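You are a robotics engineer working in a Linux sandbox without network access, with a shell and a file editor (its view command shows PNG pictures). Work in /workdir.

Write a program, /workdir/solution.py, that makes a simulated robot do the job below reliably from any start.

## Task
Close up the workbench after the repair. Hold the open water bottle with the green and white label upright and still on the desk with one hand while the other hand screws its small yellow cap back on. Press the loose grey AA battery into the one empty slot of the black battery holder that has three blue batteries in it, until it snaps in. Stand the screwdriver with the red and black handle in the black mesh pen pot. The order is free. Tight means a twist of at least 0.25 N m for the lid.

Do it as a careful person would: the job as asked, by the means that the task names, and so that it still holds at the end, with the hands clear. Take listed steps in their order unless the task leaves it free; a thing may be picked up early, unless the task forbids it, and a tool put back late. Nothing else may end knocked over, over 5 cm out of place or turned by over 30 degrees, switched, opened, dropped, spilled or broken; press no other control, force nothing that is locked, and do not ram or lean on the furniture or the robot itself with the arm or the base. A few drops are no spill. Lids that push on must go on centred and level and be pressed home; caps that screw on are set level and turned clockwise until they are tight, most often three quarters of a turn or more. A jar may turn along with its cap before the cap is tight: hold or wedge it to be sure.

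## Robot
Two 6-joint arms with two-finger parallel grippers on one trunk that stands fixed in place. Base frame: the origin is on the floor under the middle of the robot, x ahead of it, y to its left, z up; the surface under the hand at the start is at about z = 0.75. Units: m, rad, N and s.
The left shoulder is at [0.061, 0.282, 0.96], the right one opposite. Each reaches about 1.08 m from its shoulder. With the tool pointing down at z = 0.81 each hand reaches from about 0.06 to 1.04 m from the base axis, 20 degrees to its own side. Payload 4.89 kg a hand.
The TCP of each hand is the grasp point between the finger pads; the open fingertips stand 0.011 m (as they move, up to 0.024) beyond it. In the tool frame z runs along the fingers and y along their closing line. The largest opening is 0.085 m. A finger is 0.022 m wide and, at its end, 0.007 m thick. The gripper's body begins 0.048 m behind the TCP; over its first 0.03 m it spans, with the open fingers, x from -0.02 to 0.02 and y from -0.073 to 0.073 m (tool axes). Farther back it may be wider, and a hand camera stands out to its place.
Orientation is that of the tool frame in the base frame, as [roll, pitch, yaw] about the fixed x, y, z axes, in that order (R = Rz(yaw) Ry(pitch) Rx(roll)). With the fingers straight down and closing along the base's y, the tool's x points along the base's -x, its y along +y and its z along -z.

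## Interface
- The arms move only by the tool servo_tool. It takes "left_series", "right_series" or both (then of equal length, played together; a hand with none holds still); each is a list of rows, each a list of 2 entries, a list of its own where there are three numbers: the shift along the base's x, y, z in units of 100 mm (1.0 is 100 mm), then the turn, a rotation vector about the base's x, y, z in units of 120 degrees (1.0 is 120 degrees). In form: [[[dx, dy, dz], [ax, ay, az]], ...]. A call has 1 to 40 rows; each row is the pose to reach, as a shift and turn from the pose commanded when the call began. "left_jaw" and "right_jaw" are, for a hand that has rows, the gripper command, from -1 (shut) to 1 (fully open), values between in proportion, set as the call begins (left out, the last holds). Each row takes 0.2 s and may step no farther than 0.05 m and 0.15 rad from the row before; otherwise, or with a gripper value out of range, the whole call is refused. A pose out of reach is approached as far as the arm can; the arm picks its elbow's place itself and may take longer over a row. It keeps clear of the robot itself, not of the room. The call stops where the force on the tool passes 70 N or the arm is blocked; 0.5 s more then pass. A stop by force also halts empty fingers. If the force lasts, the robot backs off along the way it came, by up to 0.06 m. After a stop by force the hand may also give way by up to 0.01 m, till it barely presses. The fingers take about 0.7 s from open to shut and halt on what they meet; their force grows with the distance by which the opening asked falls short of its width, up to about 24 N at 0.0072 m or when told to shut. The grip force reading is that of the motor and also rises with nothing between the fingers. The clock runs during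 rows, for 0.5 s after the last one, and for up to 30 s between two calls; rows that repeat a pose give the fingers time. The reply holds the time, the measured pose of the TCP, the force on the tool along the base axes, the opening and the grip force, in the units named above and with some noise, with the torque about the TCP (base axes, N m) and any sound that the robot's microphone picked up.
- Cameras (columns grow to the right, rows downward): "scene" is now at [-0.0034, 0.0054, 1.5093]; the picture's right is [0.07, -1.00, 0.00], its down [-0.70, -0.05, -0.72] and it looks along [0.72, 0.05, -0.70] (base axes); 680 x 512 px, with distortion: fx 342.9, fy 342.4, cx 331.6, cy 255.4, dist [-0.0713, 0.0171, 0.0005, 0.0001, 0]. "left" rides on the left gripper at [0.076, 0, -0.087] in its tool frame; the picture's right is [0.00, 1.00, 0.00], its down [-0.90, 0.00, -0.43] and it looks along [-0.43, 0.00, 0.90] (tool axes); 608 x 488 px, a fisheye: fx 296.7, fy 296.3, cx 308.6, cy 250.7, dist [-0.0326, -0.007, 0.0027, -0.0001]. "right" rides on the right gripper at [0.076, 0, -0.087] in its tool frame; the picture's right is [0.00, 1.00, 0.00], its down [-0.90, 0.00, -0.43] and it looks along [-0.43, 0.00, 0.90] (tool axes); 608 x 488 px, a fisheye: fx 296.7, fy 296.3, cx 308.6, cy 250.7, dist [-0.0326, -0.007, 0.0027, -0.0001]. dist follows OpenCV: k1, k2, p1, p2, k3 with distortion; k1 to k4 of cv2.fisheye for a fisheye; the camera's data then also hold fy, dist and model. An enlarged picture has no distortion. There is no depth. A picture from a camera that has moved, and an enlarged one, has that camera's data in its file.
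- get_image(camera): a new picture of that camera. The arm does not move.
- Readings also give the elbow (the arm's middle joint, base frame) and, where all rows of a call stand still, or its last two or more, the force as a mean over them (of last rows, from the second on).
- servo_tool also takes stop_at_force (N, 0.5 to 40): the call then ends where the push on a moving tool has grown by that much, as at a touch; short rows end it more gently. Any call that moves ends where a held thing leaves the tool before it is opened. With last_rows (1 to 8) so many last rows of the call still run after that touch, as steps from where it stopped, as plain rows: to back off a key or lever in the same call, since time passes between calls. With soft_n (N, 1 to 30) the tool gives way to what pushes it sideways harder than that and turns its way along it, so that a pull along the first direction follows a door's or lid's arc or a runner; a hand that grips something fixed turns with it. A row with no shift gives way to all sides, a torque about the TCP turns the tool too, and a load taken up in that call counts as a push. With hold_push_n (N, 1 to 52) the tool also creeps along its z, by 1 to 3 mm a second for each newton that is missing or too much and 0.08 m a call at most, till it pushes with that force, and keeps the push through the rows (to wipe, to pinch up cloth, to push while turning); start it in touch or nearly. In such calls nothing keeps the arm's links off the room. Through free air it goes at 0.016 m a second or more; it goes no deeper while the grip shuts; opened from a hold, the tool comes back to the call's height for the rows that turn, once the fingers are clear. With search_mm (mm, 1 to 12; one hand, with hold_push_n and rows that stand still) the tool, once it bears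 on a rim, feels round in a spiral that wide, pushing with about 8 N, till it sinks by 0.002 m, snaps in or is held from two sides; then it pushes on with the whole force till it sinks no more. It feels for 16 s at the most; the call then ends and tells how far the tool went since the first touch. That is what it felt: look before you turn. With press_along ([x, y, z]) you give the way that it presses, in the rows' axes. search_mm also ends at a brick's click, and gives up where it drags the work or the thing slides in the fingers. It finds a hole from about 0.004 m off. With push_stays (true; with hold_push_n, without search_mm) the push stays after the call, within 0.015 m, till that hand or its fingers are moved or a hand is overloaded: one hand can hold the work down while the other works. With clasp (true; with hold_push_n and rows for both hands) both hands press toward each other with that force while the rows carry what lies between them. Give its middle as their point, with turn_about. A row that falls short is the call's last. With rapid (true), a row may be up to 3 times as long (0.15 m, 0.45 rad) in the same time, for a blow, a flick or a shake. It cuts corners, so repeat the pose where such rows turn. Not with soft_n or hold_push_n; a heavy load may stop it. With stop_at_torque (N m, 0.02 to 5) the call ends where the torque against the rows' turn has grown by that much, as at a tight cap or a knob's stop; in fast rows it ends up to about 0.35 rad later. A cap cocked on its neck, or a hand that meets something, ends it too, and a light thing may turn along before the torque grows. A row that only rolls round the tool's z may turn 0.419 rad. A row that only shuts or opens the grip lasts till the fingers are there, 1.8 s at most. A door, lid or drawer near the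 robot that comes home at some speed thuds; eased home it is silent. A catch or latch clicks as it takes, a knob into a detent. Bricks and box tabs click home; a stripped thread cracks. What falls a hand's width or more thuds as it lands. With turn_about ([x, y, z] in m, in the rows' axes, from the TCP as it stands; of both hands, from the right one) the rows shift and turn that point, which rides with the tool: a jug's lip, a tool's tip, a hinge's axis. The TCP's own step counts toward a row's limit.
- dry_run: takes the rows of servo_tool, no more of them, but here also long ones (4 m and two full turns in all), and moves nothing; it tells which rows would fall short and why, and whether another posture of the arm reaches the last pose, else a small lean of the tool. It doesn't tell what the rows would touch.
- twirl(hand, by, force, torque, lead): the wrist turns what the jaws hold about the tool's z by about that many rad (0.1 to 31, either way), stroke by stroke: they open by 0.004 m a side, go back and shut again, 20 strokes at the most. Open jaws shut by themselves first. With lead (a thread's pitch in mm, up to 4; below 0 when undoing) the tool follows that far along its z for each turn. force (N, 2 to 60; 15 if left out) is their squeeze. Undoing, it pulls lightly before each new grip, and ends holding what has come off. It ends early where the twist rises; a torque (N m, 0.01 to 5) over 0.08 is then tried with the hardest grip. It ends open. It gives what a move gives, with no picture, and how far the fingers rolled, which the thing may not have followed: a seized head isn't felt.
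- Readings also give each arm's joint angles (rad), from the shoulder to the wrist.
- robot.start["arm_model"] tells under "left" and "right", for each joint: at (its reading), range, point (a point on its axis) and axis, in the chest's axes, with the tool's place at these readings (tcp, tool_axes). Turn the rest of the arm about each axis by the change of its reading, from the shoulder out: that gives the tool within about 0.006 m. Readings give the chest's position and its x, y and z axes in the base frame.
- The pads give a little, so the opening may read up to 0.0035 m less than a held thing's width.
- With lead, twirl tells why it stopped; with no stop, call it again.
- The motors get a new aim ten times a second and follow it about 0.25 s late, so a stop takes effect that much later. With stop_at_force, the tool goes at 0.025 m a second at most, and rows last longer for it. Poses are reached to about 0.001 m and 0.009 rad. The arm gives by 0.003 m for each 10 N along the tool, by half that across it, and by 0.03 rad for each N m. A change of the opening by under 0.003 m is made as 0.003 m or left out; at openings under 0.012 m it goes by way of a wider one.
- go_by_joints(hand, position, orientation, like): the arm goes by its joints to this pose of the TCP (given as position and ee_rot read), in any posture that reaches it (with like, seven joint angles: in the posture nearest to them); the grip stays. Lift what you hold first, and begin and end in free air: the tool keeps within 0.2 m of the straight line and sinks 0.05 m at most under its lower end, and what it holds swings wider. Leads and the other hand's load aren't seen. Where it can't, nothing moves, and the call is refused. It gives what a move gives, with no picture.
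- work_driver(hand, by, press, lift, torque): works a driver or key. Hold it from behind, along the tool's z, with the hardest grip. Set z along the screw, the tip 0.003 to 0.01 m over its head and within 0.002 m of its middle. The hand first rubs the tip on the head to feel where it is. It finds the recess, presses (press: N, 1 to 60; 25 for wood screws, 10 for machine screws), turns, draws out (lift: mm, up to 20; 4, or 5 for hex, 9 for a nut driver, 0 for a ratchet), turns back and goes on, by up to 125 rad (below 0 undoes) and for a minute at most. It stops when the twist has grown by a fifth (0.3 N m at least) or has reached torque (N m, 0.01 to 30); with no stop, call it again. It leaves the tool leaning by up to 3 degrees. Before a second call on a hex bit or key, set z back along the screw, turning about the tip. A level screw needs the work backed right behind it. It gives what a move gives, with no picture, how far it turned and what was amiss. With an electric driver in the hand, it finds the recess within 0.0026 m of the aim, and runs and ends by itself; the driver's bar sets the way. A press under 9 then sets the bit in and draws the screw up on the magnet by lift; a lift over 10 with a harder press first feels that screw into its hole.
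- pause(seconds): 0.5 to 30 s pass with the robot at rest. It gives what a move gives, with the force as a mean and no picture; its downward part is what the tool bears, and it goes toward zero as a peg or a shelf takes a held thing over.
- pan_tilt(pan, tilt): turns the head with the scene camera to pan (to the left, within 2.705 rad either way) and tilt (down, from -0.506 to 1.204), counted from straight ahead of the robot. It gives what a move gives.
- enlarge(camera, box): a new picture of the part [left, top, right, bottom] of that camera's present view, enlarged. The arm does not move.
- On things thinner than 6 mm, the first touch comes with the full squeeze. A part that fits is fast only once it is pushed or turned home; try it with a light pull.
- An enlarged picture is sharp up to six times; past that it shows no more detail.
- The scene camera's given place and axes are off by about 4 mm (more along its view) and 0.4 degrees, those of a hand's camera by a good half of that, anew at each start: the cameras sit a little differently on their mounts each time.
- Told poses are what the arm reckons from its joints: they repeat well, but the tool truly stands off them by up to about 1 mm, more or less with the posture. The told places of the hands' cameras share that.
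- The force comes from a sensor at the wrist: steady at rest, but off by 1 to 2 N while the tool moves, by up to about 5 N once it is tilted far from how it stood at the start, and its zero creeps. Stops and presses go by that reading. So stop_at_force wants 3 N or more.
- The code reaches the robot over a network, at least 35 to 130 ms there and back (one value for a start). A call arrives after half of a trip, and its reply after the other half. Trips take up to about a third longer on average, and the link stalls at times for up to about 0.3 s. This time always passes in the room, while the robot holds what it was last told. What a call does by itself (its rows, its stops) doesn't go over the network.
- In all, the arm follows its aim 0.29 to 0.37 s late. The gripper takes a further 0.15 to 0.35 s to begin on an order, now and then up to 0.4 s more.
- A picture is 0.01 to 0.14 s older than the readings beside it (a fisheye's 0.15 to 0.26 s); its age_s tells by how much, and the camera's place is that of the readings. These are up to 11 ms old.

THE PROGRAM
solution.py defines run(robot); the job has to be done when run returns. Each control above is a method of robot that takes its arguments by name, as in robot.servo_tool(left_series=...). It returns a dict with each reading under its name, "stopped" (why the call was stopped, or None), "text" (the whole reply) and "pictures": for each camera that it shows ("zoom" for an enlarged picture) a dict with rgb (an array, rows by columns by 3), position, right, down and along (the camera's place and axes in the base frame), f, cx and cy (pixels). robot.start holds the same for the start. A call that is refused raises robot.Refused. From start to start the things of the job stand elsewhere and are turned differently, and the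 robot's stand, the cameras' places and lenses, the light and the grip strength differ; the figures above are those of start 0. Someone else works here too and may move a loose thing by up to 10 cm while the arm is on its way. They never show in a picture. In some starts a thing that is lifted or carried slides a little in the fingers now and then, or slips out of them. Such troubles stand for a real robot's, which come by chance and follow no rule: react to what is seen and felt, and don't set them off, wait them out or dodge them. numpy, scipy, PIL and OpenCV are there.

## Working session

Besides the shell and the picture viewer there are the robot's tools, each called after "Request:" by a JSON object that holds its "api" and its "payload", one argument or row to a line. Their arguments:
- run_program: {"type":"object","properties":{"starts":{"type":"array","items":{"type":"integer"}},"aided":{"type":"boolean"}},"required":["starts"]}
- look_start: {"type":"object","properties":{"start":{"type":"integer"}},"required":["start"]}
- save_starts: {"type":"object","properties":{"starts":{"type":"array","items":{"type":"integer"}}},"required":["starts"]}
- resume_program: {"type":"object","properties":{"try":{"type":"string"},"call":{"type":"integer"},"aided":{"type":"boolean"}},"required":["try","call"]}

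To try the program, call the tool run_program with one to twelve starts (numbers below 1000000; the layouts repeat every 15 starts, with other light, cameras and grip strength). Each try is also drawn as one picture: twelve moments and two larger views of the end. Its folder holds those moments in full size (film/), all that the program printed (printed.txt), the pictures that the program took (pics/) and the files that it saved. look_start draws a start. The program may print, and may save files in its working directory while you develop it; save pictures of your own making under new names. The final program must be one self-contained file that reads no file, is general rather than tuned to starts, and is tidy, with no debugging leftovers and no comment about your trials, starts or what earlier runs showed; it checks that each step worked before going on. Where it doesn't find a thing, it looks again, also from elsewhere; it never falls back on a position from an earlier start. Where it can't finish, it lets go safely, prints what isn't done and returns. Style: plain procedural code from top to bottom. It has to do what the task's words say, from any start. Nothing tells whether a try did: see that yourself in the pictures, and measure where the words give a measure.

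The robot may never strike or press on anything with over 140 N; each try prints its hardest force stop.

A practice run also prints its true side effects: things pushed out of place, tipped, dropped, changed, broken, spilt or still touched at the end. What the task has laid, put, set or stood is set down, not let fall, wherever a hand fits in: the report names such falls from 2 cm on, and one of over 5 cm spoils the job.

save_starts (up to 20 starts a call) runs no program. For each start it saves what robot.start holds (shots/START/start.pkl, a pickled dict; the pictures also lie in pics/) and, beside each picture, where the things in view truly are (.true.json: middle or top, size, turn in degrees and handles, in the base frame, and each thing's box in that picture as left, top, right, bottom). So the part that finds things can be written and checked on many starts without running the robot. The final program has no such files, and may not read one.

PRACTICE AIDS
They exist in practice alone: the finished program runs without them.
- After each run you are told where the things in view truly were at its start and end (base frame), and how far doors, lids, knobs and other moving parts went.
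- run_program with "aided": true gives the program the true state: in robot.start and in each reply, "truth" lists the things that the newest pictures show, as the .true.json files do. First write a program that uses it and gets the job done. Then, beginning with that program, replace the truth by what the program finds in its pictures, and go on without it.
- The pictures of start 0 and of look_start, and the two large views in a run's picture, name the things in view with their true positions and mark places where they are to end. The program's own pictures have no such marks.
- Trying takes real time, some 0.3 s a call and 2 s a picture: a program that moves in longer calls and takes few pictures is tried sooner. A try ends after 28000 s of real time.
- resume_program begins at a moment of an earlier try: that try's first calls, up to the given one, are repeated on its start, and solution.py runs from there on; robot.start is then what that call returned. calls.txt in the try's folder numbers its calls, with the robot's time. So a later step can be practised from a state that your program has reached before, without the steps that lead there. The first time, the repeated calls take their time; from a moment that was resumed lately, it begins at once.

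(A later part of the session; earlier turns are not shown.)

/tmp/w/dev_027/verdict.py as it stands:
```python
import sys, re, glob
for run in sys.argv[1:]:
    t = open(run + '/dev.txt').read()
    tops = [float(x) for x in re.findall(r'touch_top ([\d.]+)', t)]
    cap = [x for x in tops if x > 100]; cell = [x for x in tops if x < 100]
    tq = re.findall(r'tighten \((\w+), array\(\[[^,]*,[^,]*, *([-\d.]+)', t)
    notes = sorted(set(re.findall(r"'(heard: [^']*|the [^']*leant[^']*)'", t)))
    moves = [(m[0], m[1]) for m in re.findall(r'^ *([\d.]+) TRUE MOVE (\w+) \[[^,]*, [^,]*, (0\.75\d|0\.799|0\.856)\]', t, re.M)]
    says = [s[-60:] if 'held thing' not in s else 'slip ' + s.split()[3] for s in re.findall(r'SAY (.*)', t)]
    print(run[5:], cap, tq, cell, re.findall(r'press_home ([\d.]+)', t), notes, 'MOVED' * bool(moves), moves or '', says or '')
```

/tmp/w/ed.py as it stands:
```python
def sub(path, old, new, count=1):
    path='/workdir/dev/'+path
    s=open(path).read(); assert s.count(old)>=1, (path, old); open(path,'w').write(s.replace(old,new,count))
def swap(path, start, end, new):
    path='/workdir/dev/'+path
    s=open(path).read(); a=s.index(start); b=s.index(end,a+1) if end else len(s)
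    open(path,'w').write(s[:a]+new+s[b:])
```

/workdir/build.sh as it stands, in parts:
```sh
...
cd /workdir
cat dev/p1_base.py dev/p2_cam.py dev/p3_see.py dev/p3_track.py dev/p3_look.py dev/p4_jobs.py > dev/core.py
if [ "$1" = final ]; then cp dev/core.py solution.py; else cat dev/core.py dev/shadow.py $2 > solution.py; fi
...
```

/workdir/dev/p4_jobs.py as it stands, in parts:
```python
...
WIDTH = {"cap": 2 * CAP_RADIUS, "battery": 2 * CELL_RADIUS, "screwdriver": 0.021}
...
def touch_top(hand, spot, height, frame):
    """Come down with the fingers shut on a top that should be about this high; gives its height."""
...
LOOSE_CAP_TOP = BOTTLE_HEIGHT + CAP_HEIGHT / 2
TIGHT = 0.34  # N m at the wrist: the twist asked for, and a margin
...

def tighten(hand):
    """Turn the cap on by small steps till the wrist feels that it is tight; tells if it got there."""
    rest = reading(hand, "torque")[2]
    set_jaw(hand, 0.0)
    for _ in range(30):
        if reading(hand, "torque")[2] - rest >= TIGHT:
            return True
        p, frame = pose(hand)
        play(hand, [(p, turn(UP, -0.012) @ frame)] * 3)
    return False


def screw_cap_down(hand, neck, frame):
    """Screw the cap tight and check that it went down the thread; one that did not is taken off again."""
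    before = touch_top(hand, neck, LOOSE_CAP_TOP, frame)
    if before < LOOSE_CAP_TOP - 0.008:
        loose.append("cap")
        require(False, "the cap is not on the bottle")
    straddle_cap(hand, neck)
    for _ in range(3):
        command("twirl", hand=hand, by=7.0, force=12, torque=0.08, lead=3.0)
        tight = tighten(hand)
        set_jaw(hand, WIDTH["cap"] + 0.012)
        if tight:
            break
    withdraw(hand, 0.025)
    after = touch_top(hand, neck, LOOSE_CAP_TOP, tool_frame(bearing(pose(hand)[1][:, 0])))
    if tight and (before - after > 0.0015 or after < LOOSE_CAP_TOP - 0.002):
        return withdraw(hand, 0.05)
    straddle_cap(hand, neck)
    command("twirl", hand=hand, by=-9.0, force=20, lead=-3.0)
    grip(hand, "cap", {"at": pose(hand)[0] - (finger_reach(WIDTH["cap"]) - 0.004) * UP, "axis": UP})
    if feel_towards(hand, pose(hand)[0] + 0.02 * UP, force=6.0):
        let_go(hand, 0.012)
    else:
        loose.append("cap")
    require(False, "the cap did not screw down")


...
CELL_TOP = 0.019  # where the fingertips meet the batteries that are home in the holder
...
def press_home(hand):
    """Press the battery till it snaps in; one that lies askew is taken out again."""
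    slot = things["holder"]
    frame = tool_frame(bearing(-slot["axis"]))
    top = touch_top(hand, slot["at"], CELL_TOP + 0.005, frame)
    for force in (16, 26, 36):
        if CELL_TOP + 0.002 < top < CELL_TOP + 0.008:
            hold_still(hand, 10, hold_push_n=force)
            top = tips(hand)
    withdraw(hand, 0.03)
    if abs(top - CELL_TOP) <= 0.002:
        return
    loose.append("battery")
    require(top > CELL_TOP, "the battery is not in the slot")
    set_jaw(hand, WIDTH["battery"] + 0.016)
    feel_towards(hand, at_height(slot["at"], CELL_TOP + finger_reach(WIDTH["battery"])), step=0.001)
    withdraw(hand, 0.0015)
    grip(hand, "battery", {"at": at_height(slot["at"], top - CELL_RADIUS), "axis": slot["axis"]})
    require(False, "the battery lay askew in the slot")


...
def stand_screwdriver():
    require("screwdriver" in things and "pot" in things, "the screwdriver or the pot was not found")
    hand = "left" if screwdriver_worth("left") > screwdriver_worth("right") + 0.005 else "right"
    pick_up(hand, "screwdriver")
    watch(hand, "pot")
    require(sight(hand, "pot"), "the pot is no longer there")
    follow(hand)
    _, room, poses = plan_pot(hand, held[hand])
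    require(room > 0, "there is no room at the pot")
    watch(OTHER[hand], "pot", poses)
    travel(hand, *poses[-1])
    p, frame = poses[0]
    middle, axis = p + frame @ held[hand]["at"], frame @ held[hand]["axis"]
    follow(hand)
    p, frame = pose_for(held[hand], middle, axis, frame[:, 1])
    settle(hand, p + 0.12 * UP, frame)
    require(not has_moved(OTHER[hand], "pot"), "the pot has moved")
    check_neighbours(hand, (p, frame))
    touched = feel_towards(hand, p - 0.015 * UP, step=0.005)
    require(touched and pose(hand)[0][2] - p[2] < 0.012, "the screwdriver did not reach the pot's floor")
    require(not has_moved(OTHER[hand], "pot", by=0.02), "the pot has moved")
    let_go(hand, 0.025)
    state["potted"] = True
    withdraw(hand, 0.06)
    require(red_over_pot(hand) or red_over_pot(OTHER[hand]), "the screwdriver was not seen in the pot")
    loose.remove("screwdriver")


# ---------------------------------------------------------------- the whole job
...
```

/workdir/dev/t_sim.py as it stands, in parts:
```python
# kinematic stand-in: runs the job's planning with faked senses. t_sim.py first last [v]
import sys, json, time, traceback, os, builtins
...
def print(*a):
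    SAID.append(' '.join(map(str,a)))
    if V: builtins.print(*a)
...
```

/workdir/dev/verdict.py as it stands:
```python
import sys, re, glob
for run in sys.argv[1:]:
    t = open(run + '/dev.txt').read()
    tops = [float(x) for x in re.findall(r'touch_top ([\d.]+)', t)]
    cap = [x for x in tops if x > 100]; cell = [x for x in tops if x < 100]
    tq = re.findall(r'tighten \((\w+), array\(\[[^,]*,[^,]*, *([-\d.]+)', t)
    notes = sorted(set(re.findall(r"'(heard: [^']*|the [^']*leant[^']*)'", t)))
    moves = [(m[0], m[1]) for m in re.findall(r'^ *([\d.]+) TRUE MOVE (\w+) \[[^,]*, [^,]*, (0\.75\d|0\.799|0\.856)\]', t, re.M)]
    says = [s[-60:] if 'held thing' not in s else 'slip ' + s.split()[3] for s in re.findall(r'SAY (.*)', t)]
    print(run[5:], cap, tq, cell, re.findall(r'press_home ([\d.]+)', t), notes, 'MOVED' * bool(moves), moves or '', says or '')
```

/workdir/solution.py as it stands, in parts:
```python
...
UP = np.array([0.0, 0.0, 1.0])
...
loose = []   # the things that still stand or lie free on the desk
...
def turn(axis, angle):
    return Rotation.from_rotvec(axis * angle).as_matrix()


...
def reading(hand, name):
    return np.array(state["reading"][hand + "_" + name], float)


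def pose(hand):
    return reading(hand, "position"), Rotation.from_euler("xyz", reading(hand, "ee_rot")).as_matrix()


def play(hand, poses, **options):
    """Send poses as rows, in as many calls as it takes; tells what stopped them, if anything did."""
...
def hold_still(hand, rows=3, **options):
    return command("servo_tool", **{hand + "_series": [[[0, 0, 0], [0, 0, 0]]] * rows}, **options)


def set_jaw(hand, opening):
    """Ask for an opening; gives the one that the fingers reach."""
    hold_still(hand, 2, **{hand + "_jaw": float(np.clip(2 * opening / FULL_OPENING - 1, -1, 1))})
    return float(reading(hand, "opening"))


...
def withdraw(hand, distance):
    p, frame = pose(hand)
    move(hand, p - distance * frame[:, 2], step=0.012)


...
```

```bash
cd /workdir && python - <<'E'
import sys; sys.path.insert(0,'/tmp/w')
from ed import *
swap('p4_jobs.py','def tighten','def screw_cap_down','''def tighten(hand):
    """Turn the cap on by small steps till the wrist feels that it is tight; gives the twist that it reached."""
    rest = reading(hand, "torque")[2]
    set_jaw(hand, 0.0)
    for _ in range(30):
        if reading(hand, "torque")[2] - rest >= TIGHT:
            break
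        p, frame = pose(hand)
        play(hand, [(p, turn(UP, -0.012) @ frame)] * 3)
    return reading(hand, "torque")[2] - rest


''')
sub('p4_jobs.py','''        tight = tighten(hand)
        set_jaw(hand, WIDTH["cap"] + 0.012)
        if tight:
''','''        twist = tighten(hand)
        set_jaw(hand, WIDTH["cap"] + 0.012)
        if twist >= TIGHT:
''')
sub('p4_jobs.py','''    if tight and (before - after > 0.0015 or after < LOOSE_CAP_TOP - 0.002):
        return withdraw(hand, 0.05)
''','''    if twist >= TIGHT and (before - after > 0.0015 or after < LOOSE_CAP_TOP - 0.002):
        print(f"The cap went {1000 * (before - after):.1f} mm down its thread and took a twist of {twist:.2f} N m.")
        return withdraw(hand, 0.05)
''')
sub('p4_jobs.py','''    top = touch_top(hand, slot["at"], CELL_TOP + 0.005, frame)
''','''    top, snapped = touch_top(hand, slot["at"], CELL_TOP + 0.005, frame), False
''')
sub('p4_jobs.py','''            hold_still(hand, 10, hold_push_n=force)
''','''            snapped |= "snap" in hold_still(hand, 10, hold_push_n=force)["text"]
''')
sub('p4_jobs.py','''    if abs(top - CELL_TOP) <= 0.002:
        return
''','''    if abs(top - CELL_TOP) <= 0.002:
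        print("The battery " + "snapped in and " * snapped + "lies level with the others.")
        return
''')
sub('p4_jobs.py','''    loose.remove("screwdriver")
''','''    loose.remove("screwdriver")
    print("The screwdriver stands in the pot.")
''')
sub('t_sim.py',"    SAID.append(' '.join(map(str,a)))","    if not a[0].startswith('The screwdriver stands'): SAID.append(' '.join(map(str,a)))")
sub('verdict.py',"r'tighten \\((\\w+),","r'tighten \\(([^,]+),")
E
grep -h -B6 -A3 "heard" runs/029_start120/dev.txt runs/029_start121/dev.txt | cut -c1-250; ./build.sh final; python dev/t_sim.py 0 3; cp solution.py /tmp/w/final_033.py
```

```text
 374.2 follow v50 battery slid [ 0.9  0.  -1. ] 0.7 deg roll 0 q 0.78 elev -0.1 err [ 0.6 -0.6 -1.9] tilt 2 at [0.921, 0.373, 0.793]
 380.4     servo_tool ['stopped in row 13 (left hand): the force on the tool changed by as much as was asked; the ']
 380.4 feel_towards (True, array([-0.2, -0. , 13.4]), 'tip', np.float64(19.6), 'held', np.float64(25.4))
 393.1     servo_tool ['stopped in row 15 (left hand): the force on the tool changed by as much as was asked; the ']
 393.1 feel_towards (True, array([ 0.6,  0.4, 12.8]), 'tip', np.float64(24.8), 'held', None)
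 393.1 touch_top 24.8
 395.8     servo_tool ['heard: snap']
 397.3 press_home 10.6
 397.3 fit_battery DONE cpu 60
 412.6 plan_grasp ('left', 'room 0.030', array([ 0.18, -0.62, -0.77]), array([ 0.21, -0.74,  0.64]))
--
 391.2 follow v45 battery slid [ 0.1  0.  -0.1] 0.0 deg roll -0 q 0.89 elev 0.1 err [0.3 1.  0.8] tilt 1 at [0.821, 0.274, 0.796]
 399.8     servo_tool ['stopped in row 14 (left hand): the force on the tool changed by as much as was asked; the ']
 399.8 feel_towards (True, array([ 0.2,  0.3, 11.8]), 'tip', np.float64(18.4), 'held', np.float64(23.8))
 411.9     servo_tool ['stopped in row 17 (left hand): the force on the tool changed by as much as was asked; the ']
 411.9 feel_towards (True, array([ 0.8,  0. , 11.3]), 'tip', np.float64(23.3), 'held', None)
 411.9 touch_top 23.3
 414.6     servo_tool ['heard: snap']
 416.1 press_home 10.1
 416.1 fit_battery DONE cpu 59
 429.5 plan_grasp ('left', 'room 0.013', array([ 0.1 , -0.65, -0.75]), array([-0.19, -0.75,  0.63]))
1522 solution.py
0 L0 ok 2s 
1 L1 ok 2s 
2 L2 ok 2s 
```

Request:
{"api": "run_program", "payload": {
  "starts": [133,134,135,136,137,138,139,140,141,142,143,144]
}}

```text
start 133: the program ran to its end; ended at 656 s after 302 calls; force stops 0; side effects: none; picture: runs/033_start133/film.png
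truly, at the start (base frame, m): water bottle middle [0.395, 0.084, 0.856], turned -179.0 degrees; spare holder's second slot middle [0.722, 0.322, 0.76], turned 122.0 degrees; cross-head screwdriver middle [0.232, -0.238, 0.759], turned 61.0 degrees; pen pot middle [0.317, -0.442, 0.799], turned -137.0 degrees; hot glue stick middle [0.568, 0.261, 0.763], turned -16.0 degrees; hot glue stick middle [0.571, 0.273, 0.763], turned -16.0 degrees; hot glue stick middle [0.574, 0.285, 0.763], turned -16.0 degrees; adapter cord middle [0.455, 0.184, 0.752]; jumper wire middle [0.515, 0.441, 0.83]; opened glue stick pack middle [0.575, 0.299, 0.76], turned -106.0 degrees; glue gun middle [0.625, 0.095, 0.771], turned -78.0 degrees; jumper wire middle [0.546, 0.339, 0.762]; jumper wire middle [0.507, 0.457, 0.833]; target box middle [0.583, -0.17, 0.851], turned -90.0 degrees; near flywheel middle [0.526, 0.524, 0.9], turned to -0.0 degrees (shut 0.0, open 360.0); AA battery middle [0.37, 0.18, 0.757], turned -90.0 degrees
truly, at the end (base frame, m): water bottle middle [0.394, 0.083, 0.856], turned 178.0 degrees; spare holder's second slot middle [0.722, 0.322, 0.76], turned 122.0 degrees; cross-head screwdriver middle [0.315, -0.438, 0.816], turned 92.0 degrees; pen pot middle [0.317, -0.442, 0.799], turned -137.0 degrees; near flywheel middle [0.526, 0.524, 0.9], turned to -0.0 degrees (shut 0.0, open 360.0); launcher turret middle [0.578, 0.633, 0.974], turned to 0.0 degrees (shut 0.0, open 30.0); far flywheel middle [0.631, 0.524, 0.902], turned to -0.0 degrees (shut 0.0, open 360.0); jumper wire middle [0.507, 0.457, 0.833]; jumper wire middle [0.515, 0.441, 0.83]; jumper wire middle [0.529, 0.498, 0.81]; jumper wire middle [0.492, 0.45, 0.776]; usb plug middle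 [0.503, 0.441, 0.767], turned -90.0 degrees; jumper wire middle [0.484, 0.451, 0.763]; test button middle [0.516, -0.385, 0.771], slid to -0.0 (shut 0.0, open 0.002); jumper wire middle [0.486, 0.481, 0.758]; rechargeable AA battery middle [0.51, -0.48, 0.761], turned 0.0 degrees
truly, parts that move: near flywheel turns from 0 (shut) to 360 (open) degrees: -0 at the start, -0 to -0 on the way, -0 at the end; launcher turret turns from 0 (shut) to 30 (open) degrees: 0 at the start, 0 to 0 on the way, 0 at the end; far flywheel turns from 0 (shut) to 360 (open) degrees: -0 at the start, -0 to -0 on the way, -0 at the end; test button slides from 0 (shut) to 2 (open) mm: -0 at the start, -0 to -0 on the way, -0 at the end; tester needle turns from 0 (shut) to 84 (open) degrees: 0 at the start, 0 to 0 on the way, 0 at the end; tape measure hook slides from 0 (shut) to 58 (open) mm: -0 at the start, -0 to -0 on the way, -0 at the end; tape measure lock slides from 0 (shut) to 8 (open) mm: 0 at the start, 0 to 0 on the way, 0 at the end
Could not yet cap the bottle: the right hand was stopped: stopped in row 4 (right hand): the held thing left the tool; the commanded pose is now the measured one.
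The battery snapped in and lies level with the others.
The screwdriver stands in the pot.
The cap went 2.6 mm down its thread and took a twist of 0.35 N m.

start 134: the program ran to its end; ended at 495 s after 244 calls; force stops 0; side effects: none; picture: runs/033_start134/film.png
truly, at the start (base frame, m): water bottle middle [0.596, 0.082, 0.856], turned -32.0 degrees; cross-head screwdriver middle [0.444, -0.341, 0.759], turned 67.0 degrees; pen pot middle [0.595, -0.306, 0.799], turned -52.0 degrees; AA battery middle [0.57, 0.23, 0.757], turned -90.0 degrees; adapter cord middle [0.655, 0.234, 0.752]; jumper wire middle [0.715, 0.491, 0.83]; hot glue stick middle [0.768, 0.311, 0.763], turned -16.0 degrees; jumper wire middle [0.707, 0.507, 0.833]; hot glue stick middle [0.771, 0.323, 0.763], turned -16.0 degrees; hot glue stick middle [0.774, 0.335, 0.763], turned -16.0 degrees; jumper wire middle [0.746, 0.389, 0.762]; 9 volt adapter middle [0.722, 0.045, 0.776], turned -90.0 degrees; barrel plug middle [0.682, 0.44, 0.758], turned -178.0 degrees; opened glue stick pack middle [0.775, 0.349, 0.76], turned -106.0 degrees; lid middle [0.51, -0.01, 0.756], turned -90.0 degrees; near flywheel middle [0.726, 0.574, 0.9], turned to -0.0 degrees (shut 0.0, open 360.0)
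truly, at the end (base frame, m): water bottle middle [0.596, 0.081, 0.856], turned -33.0 degrees; cross-head screwdriver middle [0.6, -0.305, 0.816], turned -1.0 degrees; pen pot middle [0.595, -0.306, 0.799], turned -52.0 degrees; near flywheel middle [0.726, 0.574, 0.9], turned to -0.0 degrees (shut 0.0, open 360.0); jumper wire middle [0.707, 0.507, 0.833]; jumper wire middle [0.715, 0.491, 0.83]; launcher turret middle [0.778, 0.683, 0.974], turned to 0.0 degrees (shut 0.0, open 30.0)
truly, parts that move: near flywheel turns from 0 (shut) to 360 (open) degrees: -0 at the start, -0 to -0 on the way, -0 at the end; launcher turret turns from 0 (shut) to 30 (open) degrees: 0 at the start, 0 to 0 on the way, 0 at the end; test button slides from 0 (shut) to 2 (open) mm: -0 at the start, -0 to -0 on the way, -0 at the end; tester needle turns from 0 (shut) to 84 (open) degrees: 0 at the start, 0 to 0 on the way, 0 at the end; far flywheel turns from 0 (shut) to 360 (open) degrees: -0 at the start, -0 to -0 on the way, -0 at the end; tape measure lock slides from 0 (shut) to 8 (open) mm: 0 at the start, 0 to 0 on the way, 0 at the end; tape measure hook slides from 0 (shut) to 58 (open) mm: -0 at the start, -0 to -0 on the way, -0 at the end
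The cap went 2.8 mm down its thread and took a twist of 0.34 N m.
The battery snapped in and lies level with the others.
The screwdriver stands in the pot.

start 135: the program ran to its end; ended at 509 s after 247 calls; force stops 0; side effects: none; picture: runs/033_start135/film.png
truly, at the start (base frame, m): water bottle middle [0.572, 0.132, 0.856], turned -77.0 degrees; cross-head screwdriver middle [0.52, -0.352, 0.759], turned 107.0 degrees; pen pot middle [0.589, -0.075, 0.799], turned -18.0 degrees; AA battery middle [0.57, 0.23, 0.757], turned -90.0 degrees; jumper wire middle [0.715, 0.491, 0.83]; jumper wire middle [0.707, 0.507, 0.833]; adapter cord middle [0.655, 0.234, 0.752]; near flywheel middle [0.726, 0.574, 0.9], turned to -0.0 degrees (shut 0.0, open 360.0); barrel plug middle [0.682, 0.44, 0.758], turned -178.0 degrees; jumper wire middle [0.692, 0.5, 0.776]; hot glue stick middle [0.768, 0.311, 0.763], turned -16.0 degrees; jumper wire middle [0.684, 0.501, 0.763]; hot glue stick middle [0.771, 0.323, 0.763], turned -16.0 degrees; usb plug middle [0.703, 0.491, 0.767], turned -90.0 degrees; hot glue stick middle [0.774, 0.335, 0.763], turned -16.0 degrees
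truly, at the end (base frame, m): water bottle middle [0.572, 0.132, 0.856], turned -76.0 degrees; cross-head screwdriver middle [0.604, -0.021, 0.815], turned 40.0 degrees; pen pot middle [0.6, -0.022, 0.799], turned -17.0 degrees; near flywheel middle [0.726, 0.574, 0.9], turned to -0.0 degrees (shut 0.0, open 360.0); lid middle [0.572, 0.132, 0.96], turned 93.0 degrees; jumper wire middle [0.707, 0.507, 0.833]; jumper wire middle [0.715, 0.491, 0.83]; launcher turret middle [0.778, 0.683, 0.974], turned to 0.0 degrees (shut 0.0, open 30.0)
truly, parts that move: near flywheel turns from 0 (shut) to 360 (open) degrees: -0 at the start, -0 to -0 on the way, -0 at the end; launcher turret turns from 0 (shut) to 30 (open) degrees: 0 at the start, 0 to 0 on the way, 0 at the end; test button slides from 0 (shut) to 2 (open) mm: -0 at the start, -0 to -0 on the way, -0 at the end; tester needle turns from 0 (shut) to 84 (open) degrees: 0 at the start, 0 to 0 on the way, 0 at the end; far flywheel turns from 0 (shut) to 360 (open) degrees: -0 at the start, -0 to -0 on the way, -0 at the end; tape measure hook slides from 0 (shut) to 58 (open) mm: -0 at the start, -0 to -0 on the way, -0 at the end
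The cap went 2.9 mm down its thread and took a twist of 0.34 N m.
The battery snapped in and lies level with the others.
The screwdriver stands in the pot.

start 136: the program ran to its end; ended at 522 s after 257 calls; force stops 0; side effects: none; picture: runs/033_start136/film.png
truly, at the start (base frame, m): water bottle middle [0.483, -0.114, 0.856], turned -25.0 degrees; spare holder's second slot middle [0.822, 0.272, 0.76], turned 122.0 degrees; cross-head screwdriver middle [0.39, -0.416, 0.759], turned 85.0 degrees; pen pot middle [0.493, -0.257, 0.799], turned 94.0 degrees; target box middle [0.683, -0.22, 0.851], turned -90.0 degrees; test button middle [0.616, -0.435, 0.771], slid to -0.0 (shut 0.0, open 0.002); battery tester middle [0.625, -0.435, 0.767], turned -90.0 degrees; adapter cord middle [0.555, 0.134, 0.752]; AA battery middle [0.47, 0.13, 0.757], turned -90.0 degrees; jumper wire middle [0.615, 0.391, 0.83]; hot glue stick middle [0.668, 0.211, 0.763], turned -16.0 degrees; jumper wire middle [0.607, 0.407, 0.833]; hot glue stick middle [0.671, 0.223, 0.763], turned -16.0 degrees; hot glue stick middle [0.674, 0.235, 0.763], turned -16.0 degrees; near flywheel middle [0.626, 0.474, 0.9], turned to -0.0 degrees (shut 0.0, open 360.0); jumper wire middle [0.646, 0.289, 0.762]
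truly, at the end (base frame, m): water bottle middle [0.482, -0.115, 0.856], turned -25.0 degrees; spare holder's second slot middle [0.822, 0.272, 0.76], turned 122.0 degrees; cross-head screwdriver middle [0.494, -0.253, 0.815], turned 90.0 degrees; pen pot middle [0.493, -0.257, 0.799], turned 94.0 degrees; near flywheel middle [0.626, 0.474, 0.9], turned to -0.0 degrees (shut 0.0, open 360.0); launcher turret middle [0.678, 0.583, 0.974], turned to 0.0 degrees (shut 0.0, open 30.0); jumper wire middle [0.607, 0.407, 0.833]; jumper wire middle [0.615, 0.391, 0.83]; far flywheel middle [0.731, 0.474, 0.902], turned to -0.0 degrees (shut 0.0, open 360.0); jumper wire middle [0.629, 0.448, 0.81]; lid middle [0.482, -0.115, 0.96], turned 34.0 degrees; jumper wire middle [0.592, 0.4, 0.776]; jumper wire middle [0.579, 0.515, 0.766]; jumper wire middle [0.584, 0.401, 0.763]; test button middle [0.616, -0.435, 0.771], slid to -0.0 (shut 0.0, open 0.002); jumper wire middle [0.523, 0.527, 0.746]
truly, parts that move: test button slides from 0 (shut) to 2 (open) mm: -0 at the start, -0 to -0 on the way, -0 at the end; near flywheel turns from 0 (shut) to 360 (open) degrees: -0 at the start, -0 to -0 on the way, -0 at the end; launcher turret turns from 0 (shut) to 30 (open) degrees: 0 at the start, 0 to 0 on the way, 0 at the end; far flywheel turns from 0 (shut) to 360 (open) degrees: -0 at the start, -0 to -0 on the way, -0 at the end; tester needle turns from 0 (shut) to 84 (open) degrees: 0 at the start, 0 to 0 on the way, 0 at the end; tape measure lock slides from 0 (shut) to 8 (open) mm: 0 at the start, 0 to 0 on the way, 0 at the end; tape measure hook slides from 0 (shut) to 58 (open) mm: -0 at the start, -0 to -0 on the way, -0 at the end
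The cap went 2.9 mm down its thread and took a twist of 0.34 N m.
The battery snapped in and lies level with the others.
The screwdriver stands in the pot.

start 137: the program ran to its end; ended at 504 s after 233 calls; force stops 0; side effects: none; picture: runs/033_start137/film.png
truly, at the start (base frame, m): water bottle middle [0.578, -0.053, 0.856], turned -10.0 degrees; cross-head screwdriver middle [0.487, -0.337, 0.759], turned -113.0 degrees; pen pot middle [0.608, -0.229, 0.799], turned 9.0 degrees; AA battery middle [0.57, 0.23, 0.757], turned -90.0 degrees; adapter cord middle [0.655, 0.234, 0.752]; jumper wire middle [0.715, 0.491, 0.83]; jumper wire middle [0.707, 0.507, 0.833]; near flywheel middle [0.726, 0.574, 0.9], turned to -0.0 degrees (shut 0.0, open 360.0)
truly, at the end (base frame, m): water bottle middle [0.578, -0.053, 0.856], turned -11.0 degrees; cross-head screwdriver middle [0.61, -0.225, 0.816], turned 78.0 degrees; pen pot middle [0.608, -0.229, 0.799], turned 9.0 degrees; near flywheel middle [0.726, 0.574, 0.9], turned to -0.0 degrees (shut 0.0, open 360.0); jumper wire middle [0.707, 0.507, 0.833]; jumper wire middle [0.715, 0.491, 0.83]; launcher turret middle [0.778, 0.683, 0.974], turned to 0.0 degrees (shut 0.0, open 30.0)
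truly, parts that move: near flywheel turns from 0 (shut) to 360 (open) degrees: -0 at the start, -0 to -0 on the way, -0 at the end; launcher turret turns from 0 (shut) to 30 (open) degrees: 0 at the start, 0 to 0 on the way, 0 at the end; test button slides from 0 (shut) to 2 (open) mm: -0 at the start, -0 to -0 on the way, -0 at the end; tester needle turns from 0 (shut) to 84 (open) degrees: 0 at the start, 0 to 0 on the way, 0 at the end; far flywheel turns from 0 (shut) to 360 (open) degrees: -0 at the start, -0 to -0 on the way, -0 at the end; tape measure hook slides from 0 (shut) to 58 (open) mm: -0 at the start, -0 to -0 on the way, -0 at the end
The cap went 2.8 mm down its thread and took a twist of 0.34 N m.
The battery snapped in and lies level with the others.
The screwdriver stands in the pot.

start 138: the program ran to its end; ended at 545 s after 250 calls; force stops 0; side effects: none; picture: runs/033_start138/film.png
truly, at the start (base frame, m): water bottle middle [0.456, -0.107, 0.856], turned -147.0 degrees; spare holder's second slot middle [0.772, 0.372, 0.76], turned 122.0 degrees; cross-head screwdriver middle [0.304, -0.224, 0.759], turned -113.0 degrees; pen pot middle [0.456, -0.355, 0.799], turned 117.0 degrees; target box middle [0.633, -0.12, 0.851], turned -90.0 degrees; test button middle [0.566, -0.335, 0.771], slid to -0.0 (shut 0.0, open 0.002); battery tester middle [0.575, -0.335, 0.767], turned -90.0 degrees; rechargeable AA battery middle [0.56, -0.43, 0.761], turned 0.0 degrees; battery charger middle [0.72, -0.335, 0.766], turned -90.0 degrees; rechargeable AA battery middle [0.56, -0.45, 0.761], turned 0.0 degrees; AA battery middle [0.56, -0.47, 0.761], turned 0.0 degrees; dead battery tub middle [0.66, -0.48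, 0.77], turned -90.0 degrees; AA battery middle [0.56, -0.49, 0.761], turned 0.0 degrees; battery tray middle [0.56, -0.48, 0.76], turned -90.0 degrees; AA battery middle [0.56, -0.51, 0.761], turned 0.0 degrees; AA battery middle [0.56, -0.53, 0.761], turned 0.0 degrees
truly, at the end (base frame, m): water bottle middle [0.456, -0.107, 0.856], turned -146.0 degrees; spare holder's second slot middle [0.771, 0.372, 0.76], turned 122.0 degrees; cross-head screwdriver middle [0.456, -0.351, 0.816], turned 95.0 degrees; pen pot middle [0.456, -0.355, 0.799], turned 117.0 degrees; near flywheel middle [0.576, 0.574, 0.9], turned to -0.0 degrees (shut 0.0, open 360.0); jumper wire middle [0.557, 0.507, 0.833]; launcher turret middle [0.628, 0.683, 0.974], turned to 0.0 degrees (shut 0.0, open 30.0); jumper wire middle [0.565, 0.491, 0.83]; far flywheel middle [0.681, 0.574, 0.902], turned to -0.0 degrees (shut 0.0, open 360.0); jumper wire middle [0.579, 0.548, 0.81]; jumper wire middle [0.542, 0.5, 0.776]; lid middle [0.456, -0.107, 0.96], turned -7.0 degrees; usb plug middle [0.553, 0.491, 0.767], turned -90.0 degrees; jumper wire middle [0.534, 0.501, 0.763]; barrel plug middle [0.532, 0.44, 0.758], turned -178.0 degrees; AA battery middle [0.56, -0.47, 0.761], turned 0.0 degrees
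truly, parts that move: test button slides from 0 (shut) to 2 (open) mm: -0 at the start, -0 to -0 on the way, -0 at the end; near flywheel turns from 0 (shut) to 360 (open) degrees: -0 at the start, -0 to -0 on the way, -0 at the end; launcher turret turns from 0 (shut) to 30 (open) degrees: 0 at the start, 0 to 0 on the way, 0 at the end; far flywheel turns from 0 (shut) to 360 (open) degrees: -0 at the start, -0 to -0 on the way, -0 at the end; tester needle turns from 0 (shut) to 84 (open) degrees: 0 at the start, 0 to 0 on the way, 0 at the end; tape measure lock slides from 0 (shut) to 8 (open) mm: 0 at the start, 0 to 0 on the way, 0 at the end; tape measure hook slides from 0 (shut) to 58 (open) mm: -0 at the start, -0 to -0 on the way, -0 at the end
The cap went 2.7 mm down its thread and took a twist of 0.34 N m.
The battery snapped in and lies level with the others.
The screwdriver stands in the pot.

start 139: the program ran to its end; ended at 554 s after 240 calls; force stops 0; side effects: none; picture: runs/033_start139/film.png
truly, at the start (base frame, m): water bottle middle [0.3, 0.112, 0.856], turned 91.0 degrees; spare holder's second slot middle [0.772, 0.322, 0.76], turned 122.0 degrees; cross-head screwdriver middle [0.289, -0.295, 0.759], turned 99.0 degrees; pen pot middle [0.396, -0.411, 0.799], turned 100.0 degrees; target box middle [0.633, -0.17, 0.851], turned -90.0 degrees; adapter cord middle [0.505, 0.184, 0.752]; hot glue stick middle [0.618, 0.261, 0.763], turned -16.0 degrees; AA battery middle [0.42, 0.18, 0.757], turned -90.0 degrees; hot glue stick middle [0.621, 0.273, 0.763], turned -16.0 degrees; hot glue stick middle [0.624, 0.285, 0.763], turned -16.0 degrees; glue gun middle [0.675, 0.095, 0.771], turned -78.0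 degrees; opened glue stick pack middle [0.625, 0.299, 0.76], turned -106.0 degrees; jumper wire middle [0.565, 0.441, 0.83]; test button middle [0.566, -0.385, 0.771], slid to -0.0 (shut 0.0, open 0.002); jumper wire middle [0.596, 0.339, 0.762]; 9 volt adapter middle [0.572, -0.005, 0.776], turned -90.0 degrees
truly, at the end (base frame, m): water bottle middle [0.296, 0.112, 0.856], turned 89.0 degrees; spare holder's second slot middle [0.772, 0.322, 0.76], turned 122.0 degrees; cross-head screwdriver middle [0.394, -0.407, 0.816], turned 88.0 degrees; pen pot middle [0.396, -0.411, 0.799], turned 100.0 degrees; near flywheel middle [0.576, 0.524, 0.9], turned to -0.0 degrees (shut 0.0, open 360.0); launcher turret middle [0.628, 0.633, 0.974], turned to 0.0 degrees (shut 0.0, open 30.0); jumper wire middle [0.557, 0.457, 0.833]; jumper wire middle [0.565, 0.441, 0.83]; far flywheel middle [0.681, 0.524, 0.902], turned to -0.0 degrees (shut 0.0, open 360.0); jumper wire middle [0.579, 0.498, 0.81]; jumper wire middle [0.542, 0.45, 0.776]; jumper wire middle [0.534, 0.451, 0.763]; usb plug middle [0.553, 0.441, 0.767], turned -90.0 degrees; jumper wire middle [0.536, 0.481, 0.758]; test button middle [0.566, -0.385, 0.771], slid to -0.0 (shut 0.0, open 0.002); jumper wire middle [0.529, 0.565, 0.766]
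truly, parts that move: test button slides from 0 (shut) to 2 (open) mm: -0 at the start, -0 to -0 on the way, -0 at the end; near flywheel turns from 0 (shut) to 360 (open) degrees: -0 at the start, -0 to -0 on the way, -0 at the end; launcher turret turns from 0 (shut) to 30 (open) degrees: 0 at the start, 0 to 0 on the way, 0 at the end; far flywheel turns from 0 (shut) to 360 (open) degrees: -0 at the start, -0 to -0 on the way, -0 at the end; tape measure hook slides from 0 (shut) to 58 (open) mm: -0 at the start, -0 to -0 on the way, -0 at the end; tape measure lock slides from 0 (shut) to 8 (open) mm: 0 at the start, 0 to 0 on the way, 0 at the end; tester needle turns from 0 (shut) to 84 (open) degrees: 0 at the start, 0 to 0 on the way, 0 at the end
The cap went 3.0 mm down its thread and took a twist of 0.35 N m.
The battery snapped in and lies level with the others.
The screwdriver stands in the pot.

start 140: the program ran to its end; ended at 730 s after 370 calls; force stops 0; side effects: none; picture: runs/033_start140/film.png
truly, at the start (base frame, m): water bottle middle [0.443, 0.039, 0.856], turned 134.0 degrees; spare holder's second slot middle [0.772, 0.322, 0.76], turned 122.0 degrees; cross-head screwdriver middle [0.268, -0.232, 0.759], turned 82.0 degrees; pen pot middle [0.344, -0.528, 0.799], turned 32.0 degrees; target box middle [0.633, -0.17, 0.851], turned -90.0 degrees; test button middle [0.566, -0.385, 0.771], slid to -0.0 (shut 0.0, open 0.002); battery tester middle [0.575, -0.385, 0.767], turned -90.0 degrees; adapter cord middle [0.505, 0.184, 0.752]; rechargeable AA battery middle [0.56, -0.48, 0.761], turned 0.0 degrees; hot glue stick middle [0.618, 0.261, 0.763], turned -16.0 degrees; rechargeable AA battery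 middle [0.56, -0.5, 0.761], turned 0.0 degrees; glue gun middle [0.675, 0.095, 0.771], turned -78.0 degrees; AA battery middle [0.42, 0.18, 0.757], turned -90.0 degrees; hot glue stick middle [0.621, 0.273, 0.763], turned -16.0 degrees; 9 volt adapter middle [0.572, -0.005, 0.776], turned -90.0 degrees; hot glue stick middle [0.624, 0.285, 0.763], turned -16.0 degrees
truly, at the end (base frame, m): water bottle middle [0.443, 0.04, 0.856], turned 135.0 degrees; spare holder's second slot middle [0.771, 0.322, 0.76], turned 122.0 degrees; cross-head screwdriver middle [0.344, -0.524, 0.816], turned 96.0 degrees; pen pot middle [0.344, -0.528, 0.799], turned 32.0 degrees; near flywheel middle [0.576, 0.524, 0.9], turned to -0.0 degrees (shut 0.0, open 360.0); launcher turret middle [0.628, 0.633, 0.974], turned to 0.0 degrees (shut 0.0, open 30.0); jumper wire middle [0.557, 0.457, 0.833]; jumper wire middle [0.565, 0.441, 0.83]; far flywheel middle [0.681, 0.524, 0.902], turned to -0.0 degrees (shut 0.0, open 360.0); jumper wire middle [0.579, 0.498, 0.81]; jumper wire middle [0.542, 0.45, 0.776]; jumper wire middle [0.534, 0.451, 0.763]; usb plug middle [0.553, 0.441, 0.767], turned -90.0 degrees; jumper wire middle [0.536, 0.481, 0.758]; test button middle [0.566, -0.385, 0.771], slid to -0.0 (shut 0.0, open 0.002); rechargeable AA battery middle [0.56, -0.48, 0.761], turned 0.0 degrees
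truly, parts that move: test button slides from 0 (shut) to 2 (open) mm: -0 at the start, -0 to -0 on the way, -0 at the end; near flywheel turns from 0 (shut) to 360 (open) degrees: -0 at the start, -0 to -0 on the way, -0 at the end; launcher turret turns from 0 (shut) to 30 (open) degrees: 0 at the start, 0 to 0 on the way, 0 at the end; far flywheel turns from 0 (shut) to 360 (open) degrees: -0 at the start, -0 to -0 on the way, -0 at the end; tester needle turns from 0 (shut) to 84 (open) degrees: 0 at the start, 0 to 0 on the way, 0 at the end; tape measure hook slides from 0 (shut) to 58 (open) mm: -0 at the start, -0 to -0 on the way, -0 at the end; tape measure lock slides from 0 (shut) to 8 (open) mm: 0 at the start, 0 to 0 on the way, 0 at the end
The cap went 3.1 mm down its thread and took a twist of 0.34 N m.
Could not yet fit the battery: the left hand was stopped: stopped in row 8 (left hand): the held thing left the tool; the commanded pose is now the measured one.
The screwdriver stands in the pot.
Could not yet fit the battery: the left hand was stopped: stopped in row 11 (left hand): the held thing left the tool; the commanded pose is now the measured one.
The battery snapped in and lies level with the others.

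start 141: the program ran to its end; ended at 545 s after 252 calls; force stops 0; side effects: none; picture: runs/033_start141/film.png
truly, at the start (base frame, m): water bottle middle [0.353, 0.085, 0.856], turned 97.0 degrees; spare holder's second slot middle [0.772, 0.323, 0.76], turned 122.0 degrees; cross-head screwdriver middle [0.421, -0.171, 0.759], turned -171.0 degrees; pen pot middle [0.375, -0.273, 0.799], turned 139.0 degrees; near flywheel middle [0.575, 0.524, 0.9], turned to -0.0 degrees (shut 0.0, open 360.0); far flywheel middle [0.68, 0.525, 0.902], turned to -0.0 degrees (shut 0.0, open 360.0); jumper wire middle [0.565, 0.441, 0.83]; jumper wire middle [0.557, 0.457, 0.833]; launcher turret middle [0.628, 0.633, 0.974], turned to 0.0 degrees (shut 0.0, open 30.0); jumper wire middle [0.579, 0.498, 0.81]; sensor lead middle [0.636, 0.414, 0.78]; sensor lead middle [0.634, 0.414, 0.78]; sensor lead middle [0.632, 0.414, 0.78]; sensor lead middle [0.629, 0.414, 0.779]; jumper wire middle [0.596, 0.34, 0.762]; ultrasonic sensor middle [0.674, 0.355, 0.762], turned -170.0 degrees
truly, at the end (base frame, m): water bottle middle [0.353, 0.085, 0.856], turned 96.0 degrees; spare holder's second slot middle [0.772, 0.323, 0.76], turned 122.0 degrees; cross-head screwdriver middle [0.379, -0.272, 0.815], turned -8.0 degrees; pen pot middle [0.375, -0.273, 0.799], turned 140.0 degrees; near flywheel middle [0.575, 0.524, 0.9], turned to -0.0 degrees (shut 0.0, open 360.0); launcher turret middle [0.628, 0.633, 0.974], turned to 0.0 degrees (shut 0.0, open 30.0); jumper wire middle [0.557, 0.457, 0.833]; jumper wire middle [0.565, 0.441, 0.83]; far flywheel middle [0.68, 0.525, 0.902], turned to -0.0 degrees (shut 0.0, open 360.0); jumper wire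 middle [0.579, 0.498, 0.81]; jumper wire middle [0.542, 0.45, 0.776]; jumper wire middle [0.534, 0.451, 0.763]; usb plug middle [0.553, 0.441, 0.767], turned -90.0 degrees; jumper wire middle [0.536, 0.481, 0.758]; test button middle [0.566, -0.385, 0.771], slid to -0.0 (shut 0.0, open 0.002); rechargeable AA battery middle [0.56, -0.48, 0.761], turned 0.0 degrees
truly, parts that move: near flywheel turns from 0 (shut) to 360 (open) degrees: -0 at the start, -0 to -0 on the way, -0 at the end; far flywheel turns from 0 (shut) to 360 (open) degrees: -0 at the start, -0 to -0 on the way, -0 at the end; launcher turret turns from 0 (shut) to 30 (open) degrees: 0 at the start, 0 to 0 on the way, 0 at the end; test button slides from 0 (shut) to 2 (open) mm: -0 at the start, -0 to -0 on the way, -0 at the end; tester needle turns from 0 (shut) to 84 (open) degrees: 0 at the start, 0 to 0 on the way, 0 at the end; tape measure hook slides from 0 (shut) to 58 (open) mm: -0 at the start, -0 to -0 on the way, -0 at the end; tape measure lock slides from 0 (shut) to 8 (open) mm: 0 at the start, 0 to 0 on the way, 0 at the end
The cap went 2.9 mm down its thread and took a twist of 0.36 N m.
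The battery snapped in and lies level with the others.
The screwdriver stands in the pot.

start 142: the program ran to its end; ended at 678 s after 318 calls; force stops 0; side effects: none; picture: runs/033_start142/film.png
truly, at the start (base frame, m): water bottle middle [0.297, 0.179, 0.856], turned 107.0 degrees; spare holder's second slot middle [0.722, 0.323, 0.76], turned 122.0 degrees; cross-head screwdriver middle [0.28, -0.195, 0.759], turned 0.0 degrees; pen pot middle [0.369, -0.453, 0.799], turned 145.0 degrees; far flywheel middle [0.63, 0.525, 0.902], turned to -0.0 degrees (shut 0.0, open 360.0); near flywheel middle [0.525, 0.524, 0.9], turned to -0.0 degrees (shut 0.0, open 360.0); jumper wire middle [0.515, 0.441, 0.83]; jumper wire middle [0.507, 0.457, 0.833]; launcher turret middle [0.578, 0.633, 0.974], turned to 0.0 degrees (shut 0.0, open 30.0); hot glue stick middle [0.574, 0.285, 0.763], turned -16.0 degrees; hot glue stick middle [0.571, 0.273, 0.763], turned -16.0 degrees; hot glue stick middle [0.568, 0.262, 0.763], turned -16.0 degrees; sensor lead middle [0.586, 0.414, 0.78]; sensor lead middle [0.584, 0.414, 0.78]; sensor lead middle [0.582, 0.414, 0.78]; sensor lead middle [0.579, 0.414, 0.779]
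truly, at the end (base frame, m): water bottle middle [0.297, 0.179, 0.856], turned 107.0 degrees; spare holder's second slot middle [0.722, 0.323, 0.76], turned 122.0 degrees; cross-head screwdriver middle [0.37, -0.449, 0.816], turned 90.0 degrees; pen pot middle [0.369, -0.453, 0.799], turned 145.0 degrees; near flywheel middle [0.525, 0.524, 0.9], turned to -0.0 degrees (shut 0.0, open 360.0); launcher turret middle [0.578, 0.633, 0.974], turned to 0.0 degrees (shut 0.0, open 30.0); far flywheel middle [0.63, 0.525, 0.902], turned to -0.0 degrees (shut 0.0, open 360.0); jumper wire middle [0.507, 0.457, 0.833]; jumper wire middle [0.515, 0.441, 0.83]; jumper wire middle [0.529, 0.498, 0.81]; lid middle [0.297, 0.179, 0.96], turned 30.0 degrees; jumper wire middle [0.492, 0.45, 0.776]; usb plug middle [0.503, 0.441, 0.767], turned -90.0 degrees; jumper wire middle [0.484, 0.451, 0.763]; test button middle [0.516, -0.385, 0.771], slid to -0.0 (shut 0.0, open 0.002); jumper wire middle [0.486, 0.481, 0.758]
truly, parts that move: far flywheel turns from 0 (shut) to 360 (open) degrees: -0 at the start, -0 to -0 on the way, -0 at the end; near flywheel turns from 0 (shut) to 360 (open) degrees: -0 at the start, -0 to -0 on the way, -0 at the end; launcher turret turns from 0 (shut) to 30 (open) degrees: 0 at the start, 0 to 0 on the way, 0 at the end; test button slides from 0 (shut) to 2 (open) mm: -0 at the start, -0 to -0 on the way, -0 at the end; tester needle turns from 0 (shut) to 84 (open) degrees: 0 at the start, 0 to 0 on the way, 0 at the end; tape measure hook slides from 0 (shut) to 58 (open) mm: -0 at the start, -0 to -0 on the way, -0 at the end; tape measure lock slides from 0 (shut) to 8 (open) mm: 0 at the start, 0 to 0 on the way, 0 at the end
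The cap went 2.9 mm down its thread and took a twist of 0.36 N m.
Could not yet fit the battery: the left hand was stopped: stopped in row 5 (left hand): the held thing left the tool; the commanded pose is now the measured one.
The screwdriver stands in the pot.
The battery snapped in and lies level with the others.

start 143: the program ran to its end; ended at 1068 s after 410 calls; force stops 0; side effects: none; picture: runs/033_start143/film.png
truly, at the start (base frame, m): water bottle middle [0.476, -0.056, 0.856], turned 179.0 degrees; spare holder's second slot middle [0.772, 0.323, 0.76], turned 122.0 degrees; cross-head screwdriver middle [0.277, -0.225, 0.759], turned 120.0 degrees; pen pot middle [0.285, -0.492, 0.799], turned -74.0 degrees; target box middle [0.633, -0.17, 0.851], turned -90.0 degrees; hot glue stick middle [0.618, 0.262, 0.763], turned -16.0 degrees; hot glue stick middle [0.621, 0.273, 0.763], turned -16.0 degrees; glue gun middle [0.675, 0.095, 0.771], turned -78.0 degrees; hot glue stick middle [0.624, 0.285, 0.763], turned -16.0 degrees; adapter cord middle [0.505, 0.184, 0.752]; opened glue stick pack middle [0.625, 0.299, 0.76], turned -106.0 degrees; jumper wire middle [0.565, 0.441, 0.83]; test button middle [0.566, -0.385, 0.771], slid to -0.0 (shut 0.0, open 0.002); jumper wire middle [0.596, 0.34, 0.762]; servo lead middle [0.75, 0.271, 0.768]; jumper wire middle [0.557, 0.457, 0.833]
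truly, at the end (base frame, m): water bottle middle [0.475, -0.056, 0.856], turned -175.0 degrees; spare holder's second slot middle [0.772, 0.323, 0.76], turned 121.0 degrees; cross-head screwdriver middle [0.291, -0.49, 0.816], turned 61.0 degrees; pen pot middle [0.285, -0.492, 0.799], turned -74.0 degrees; near flywheel middle [0.575, 0.524, 0.9], turned to -0.0 degrees (shut 0.0, open 360.0); launcher turret middle [0.628, 0.633, 0.974], turned to 0.0 degrees (shut 0.0, open 30.0); jumper wire middle [0.557, 0.457, 0.833]; jumper wire middle [0.565, 0.441, 0.83]; far flywheel middle [0.68, 0.525, 0.902], turned to -0.0 degrees (shut 0.0, open 360.0); jumper wire middle [0.579, 0.498, 0.81]; jumper wire middle [0.542, 0.45, 0.776]; jumper wire middle [0.534, 0.451, 0.763]; usb plug middle [0.553, 0.441, 0.767], turned -90.0 degrees; jumper wire middle [0.536, 0.481, 0.758]; test button middle [0.566, -0.385, 0.771], slid to -0.0 (shut 0.0, open 0.002); jumper wire middle [0.529, 0.565, 0.766]
truly, parts that move: test button slides from 0 (shut) to 2 (open) mm: -0 at the start, -0 to -0 on the way, -0 at the end; near flywheel turns from 0 (shut) to 360 (open) degrees: -0 at the start, -0 to -0 on the way, -0 at the end; launcher turret turns from 0 (shut) to 30 (open) degrees: 0 at the start, 0 to 0 on the way, 0 at the end; far flywheel turns from 0 (shut) to 360 (open) degrees: -0 at the start, -0 to -0 on the way, -0 at the end; tape measure hook slides from 0 (shut) to 58 (open) mm: -0 at the start, -0 to -0 on the way, -0 at the end; tape measure lock slides from 0 (shut) to 8 (open) mm: 0 at the start, 0 to 0 on the way, 0 at the end; tester needle turns from 0 (shut) to 84 (open) degrees: 0 at the start, 0 to 0 on the way, 0 at the end
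The cap went 2.7 mm down its thread and took a twist of 0.35 N m.
Could not yet fit the battery: the left hand was stopped: stopped in row 14 (left hand): the held thing left the tool; the commanded pose is now the measured one.
The battery was not found.
The screwdriver stands in the pot.
Could not yet fit the battery: the battery was not found.
Could not yet fit the battery: the battery is no longer there.
Could not yet fit the battery: the battery is no longer there.
Could not yet fit the battery: the battery is no longer there.
Not done: fit the battery.

start 144: the program ran to its end; ended at 535 s after 244 calls; force stops 0; side effects: none; picture: runs/033_start144/film.png
truly, at the start (base frame, m): water bottle middle [0.268, 0.252, 0.856], turned -155.0 degrees; spare holder's second slot middle [0.722, 0.322, 0.76], turned 122.0 degrees; cross-head screwdriver middle [0.289, -0.17, 0.759], turned 48.0 degrees; pen pot middle [0.34, -0.497, 0.799], turned 169.0 degrees; target box middle [0.583, -0.17, 0.851], turned -90.0 degrees; near flywheel middle [0.526, 0.524, 0.9], turned to -0.0 degrees (shut 0.0, open 360.0); jumper wire middle [0.515, 0.441, 0.83]; jumper wire middle [0.507, 0.457, 0.833]; far flywheel middle [0.631, 0.524, 0.902], turned to -0.0 degrees (shut 0.0, open 360.0); launcher turret middle [0.578, 0.633, 0.974], turned to 0.0 degrees (shut 0.0, open 30.0); 9 volt adapter middle [0.522, -0.005, 0.776], turned -90.0 degrees; jumper wire middle [0.529, 0.498, 0.81]; jumper wire middle [0.492, 0.45, 0.776]; sensor lead middle [0.582, 0.414, 0.78]; sensor lead middle [0.579, 0.414, 0.779]; sensor lead middle [0.584, 0.414, 0.78]
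truly, at the end (base frame, m): water bottle middle [0.268, 0.252, 0.856], turned -155.0 degrees; spare holder's second slot middle [0.721, 0.322, 0.76], turned 122.0 degrees; cross-head screwdriver middle [0.34, -0.492, 0.816], turned 47.0 degrees; pen pot middle [0.34, -0.497, 0.799], turned 169.0 degrees; near flywheel middle [0.526, 0.524, 0.9], turned to -0.0 degrees (shut 0.0, open 360.0); launcher turret middle [0.578, 0.633, 0.974], turned to 0.0 degrees (shut 0.0, open 30.0); far flywheel middle [0.631, 0.524, 0.902], turned to -0.0 degrees (shut 0.0, open 360.0); jumper wire middle [0.507, 0.457, 0.833]; lid middle [0.268, 0.252, 0.96], turned 52.0 degrees; jumper wire middle [0.515, 0.441, 0.83]; jumper wire middle [0.529, 0.498, 0.81]; jumper wire middle [0.492, 0.45, 0.776]; usb plug middle [0.503, 0.441, 0.767], turned -90.0 degrees; jumper wire middle [0.484, 0.451, 0.763]; test button middle [0.516, -0.385, 0.771], slid to -0.0 (shut 0.0, open 0.002); jumper wire middle [0.486, 0.481, 0.758]
truly, parts that move: near flywheel turns from 0 (shut) to 360 (open) degrees: -0 at the start, -0 to -0 on the way, -0 at the end; far flywheel turns from 0 (shut) to 360 (open) degrees: -0 at the start, -0 to -0 on the way, -0 at the end; launcher turret turns from 0 (shut) to 30 (open) degrees: 0 at the start, 0 to 0 on the way, 0 at the end; test button slides from 0 (shut) to 2 (open) mm: -0 at the start, -0 to -0 on the way, -0 at the end; tester needle turns from 0 (shut) to 84 (open) degrees: 0 at the start, 0 to 0 on the way, 0 at the end; tape measure hook slides from 0 (shut) to 58 (open) mm: -0 at the start, -0 to -0 on the way, -0 at the end; tape measure lock slides from 0 (shut) to 8 (open) mm: 0 at the start, 0 to 0 on the way, 0 at the end
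The cap went 2.9 mm down its thread and took a twist of 0.34 N m.
The battery snapped in and lies level with the others.
The screwdriver stands in the pot.
```

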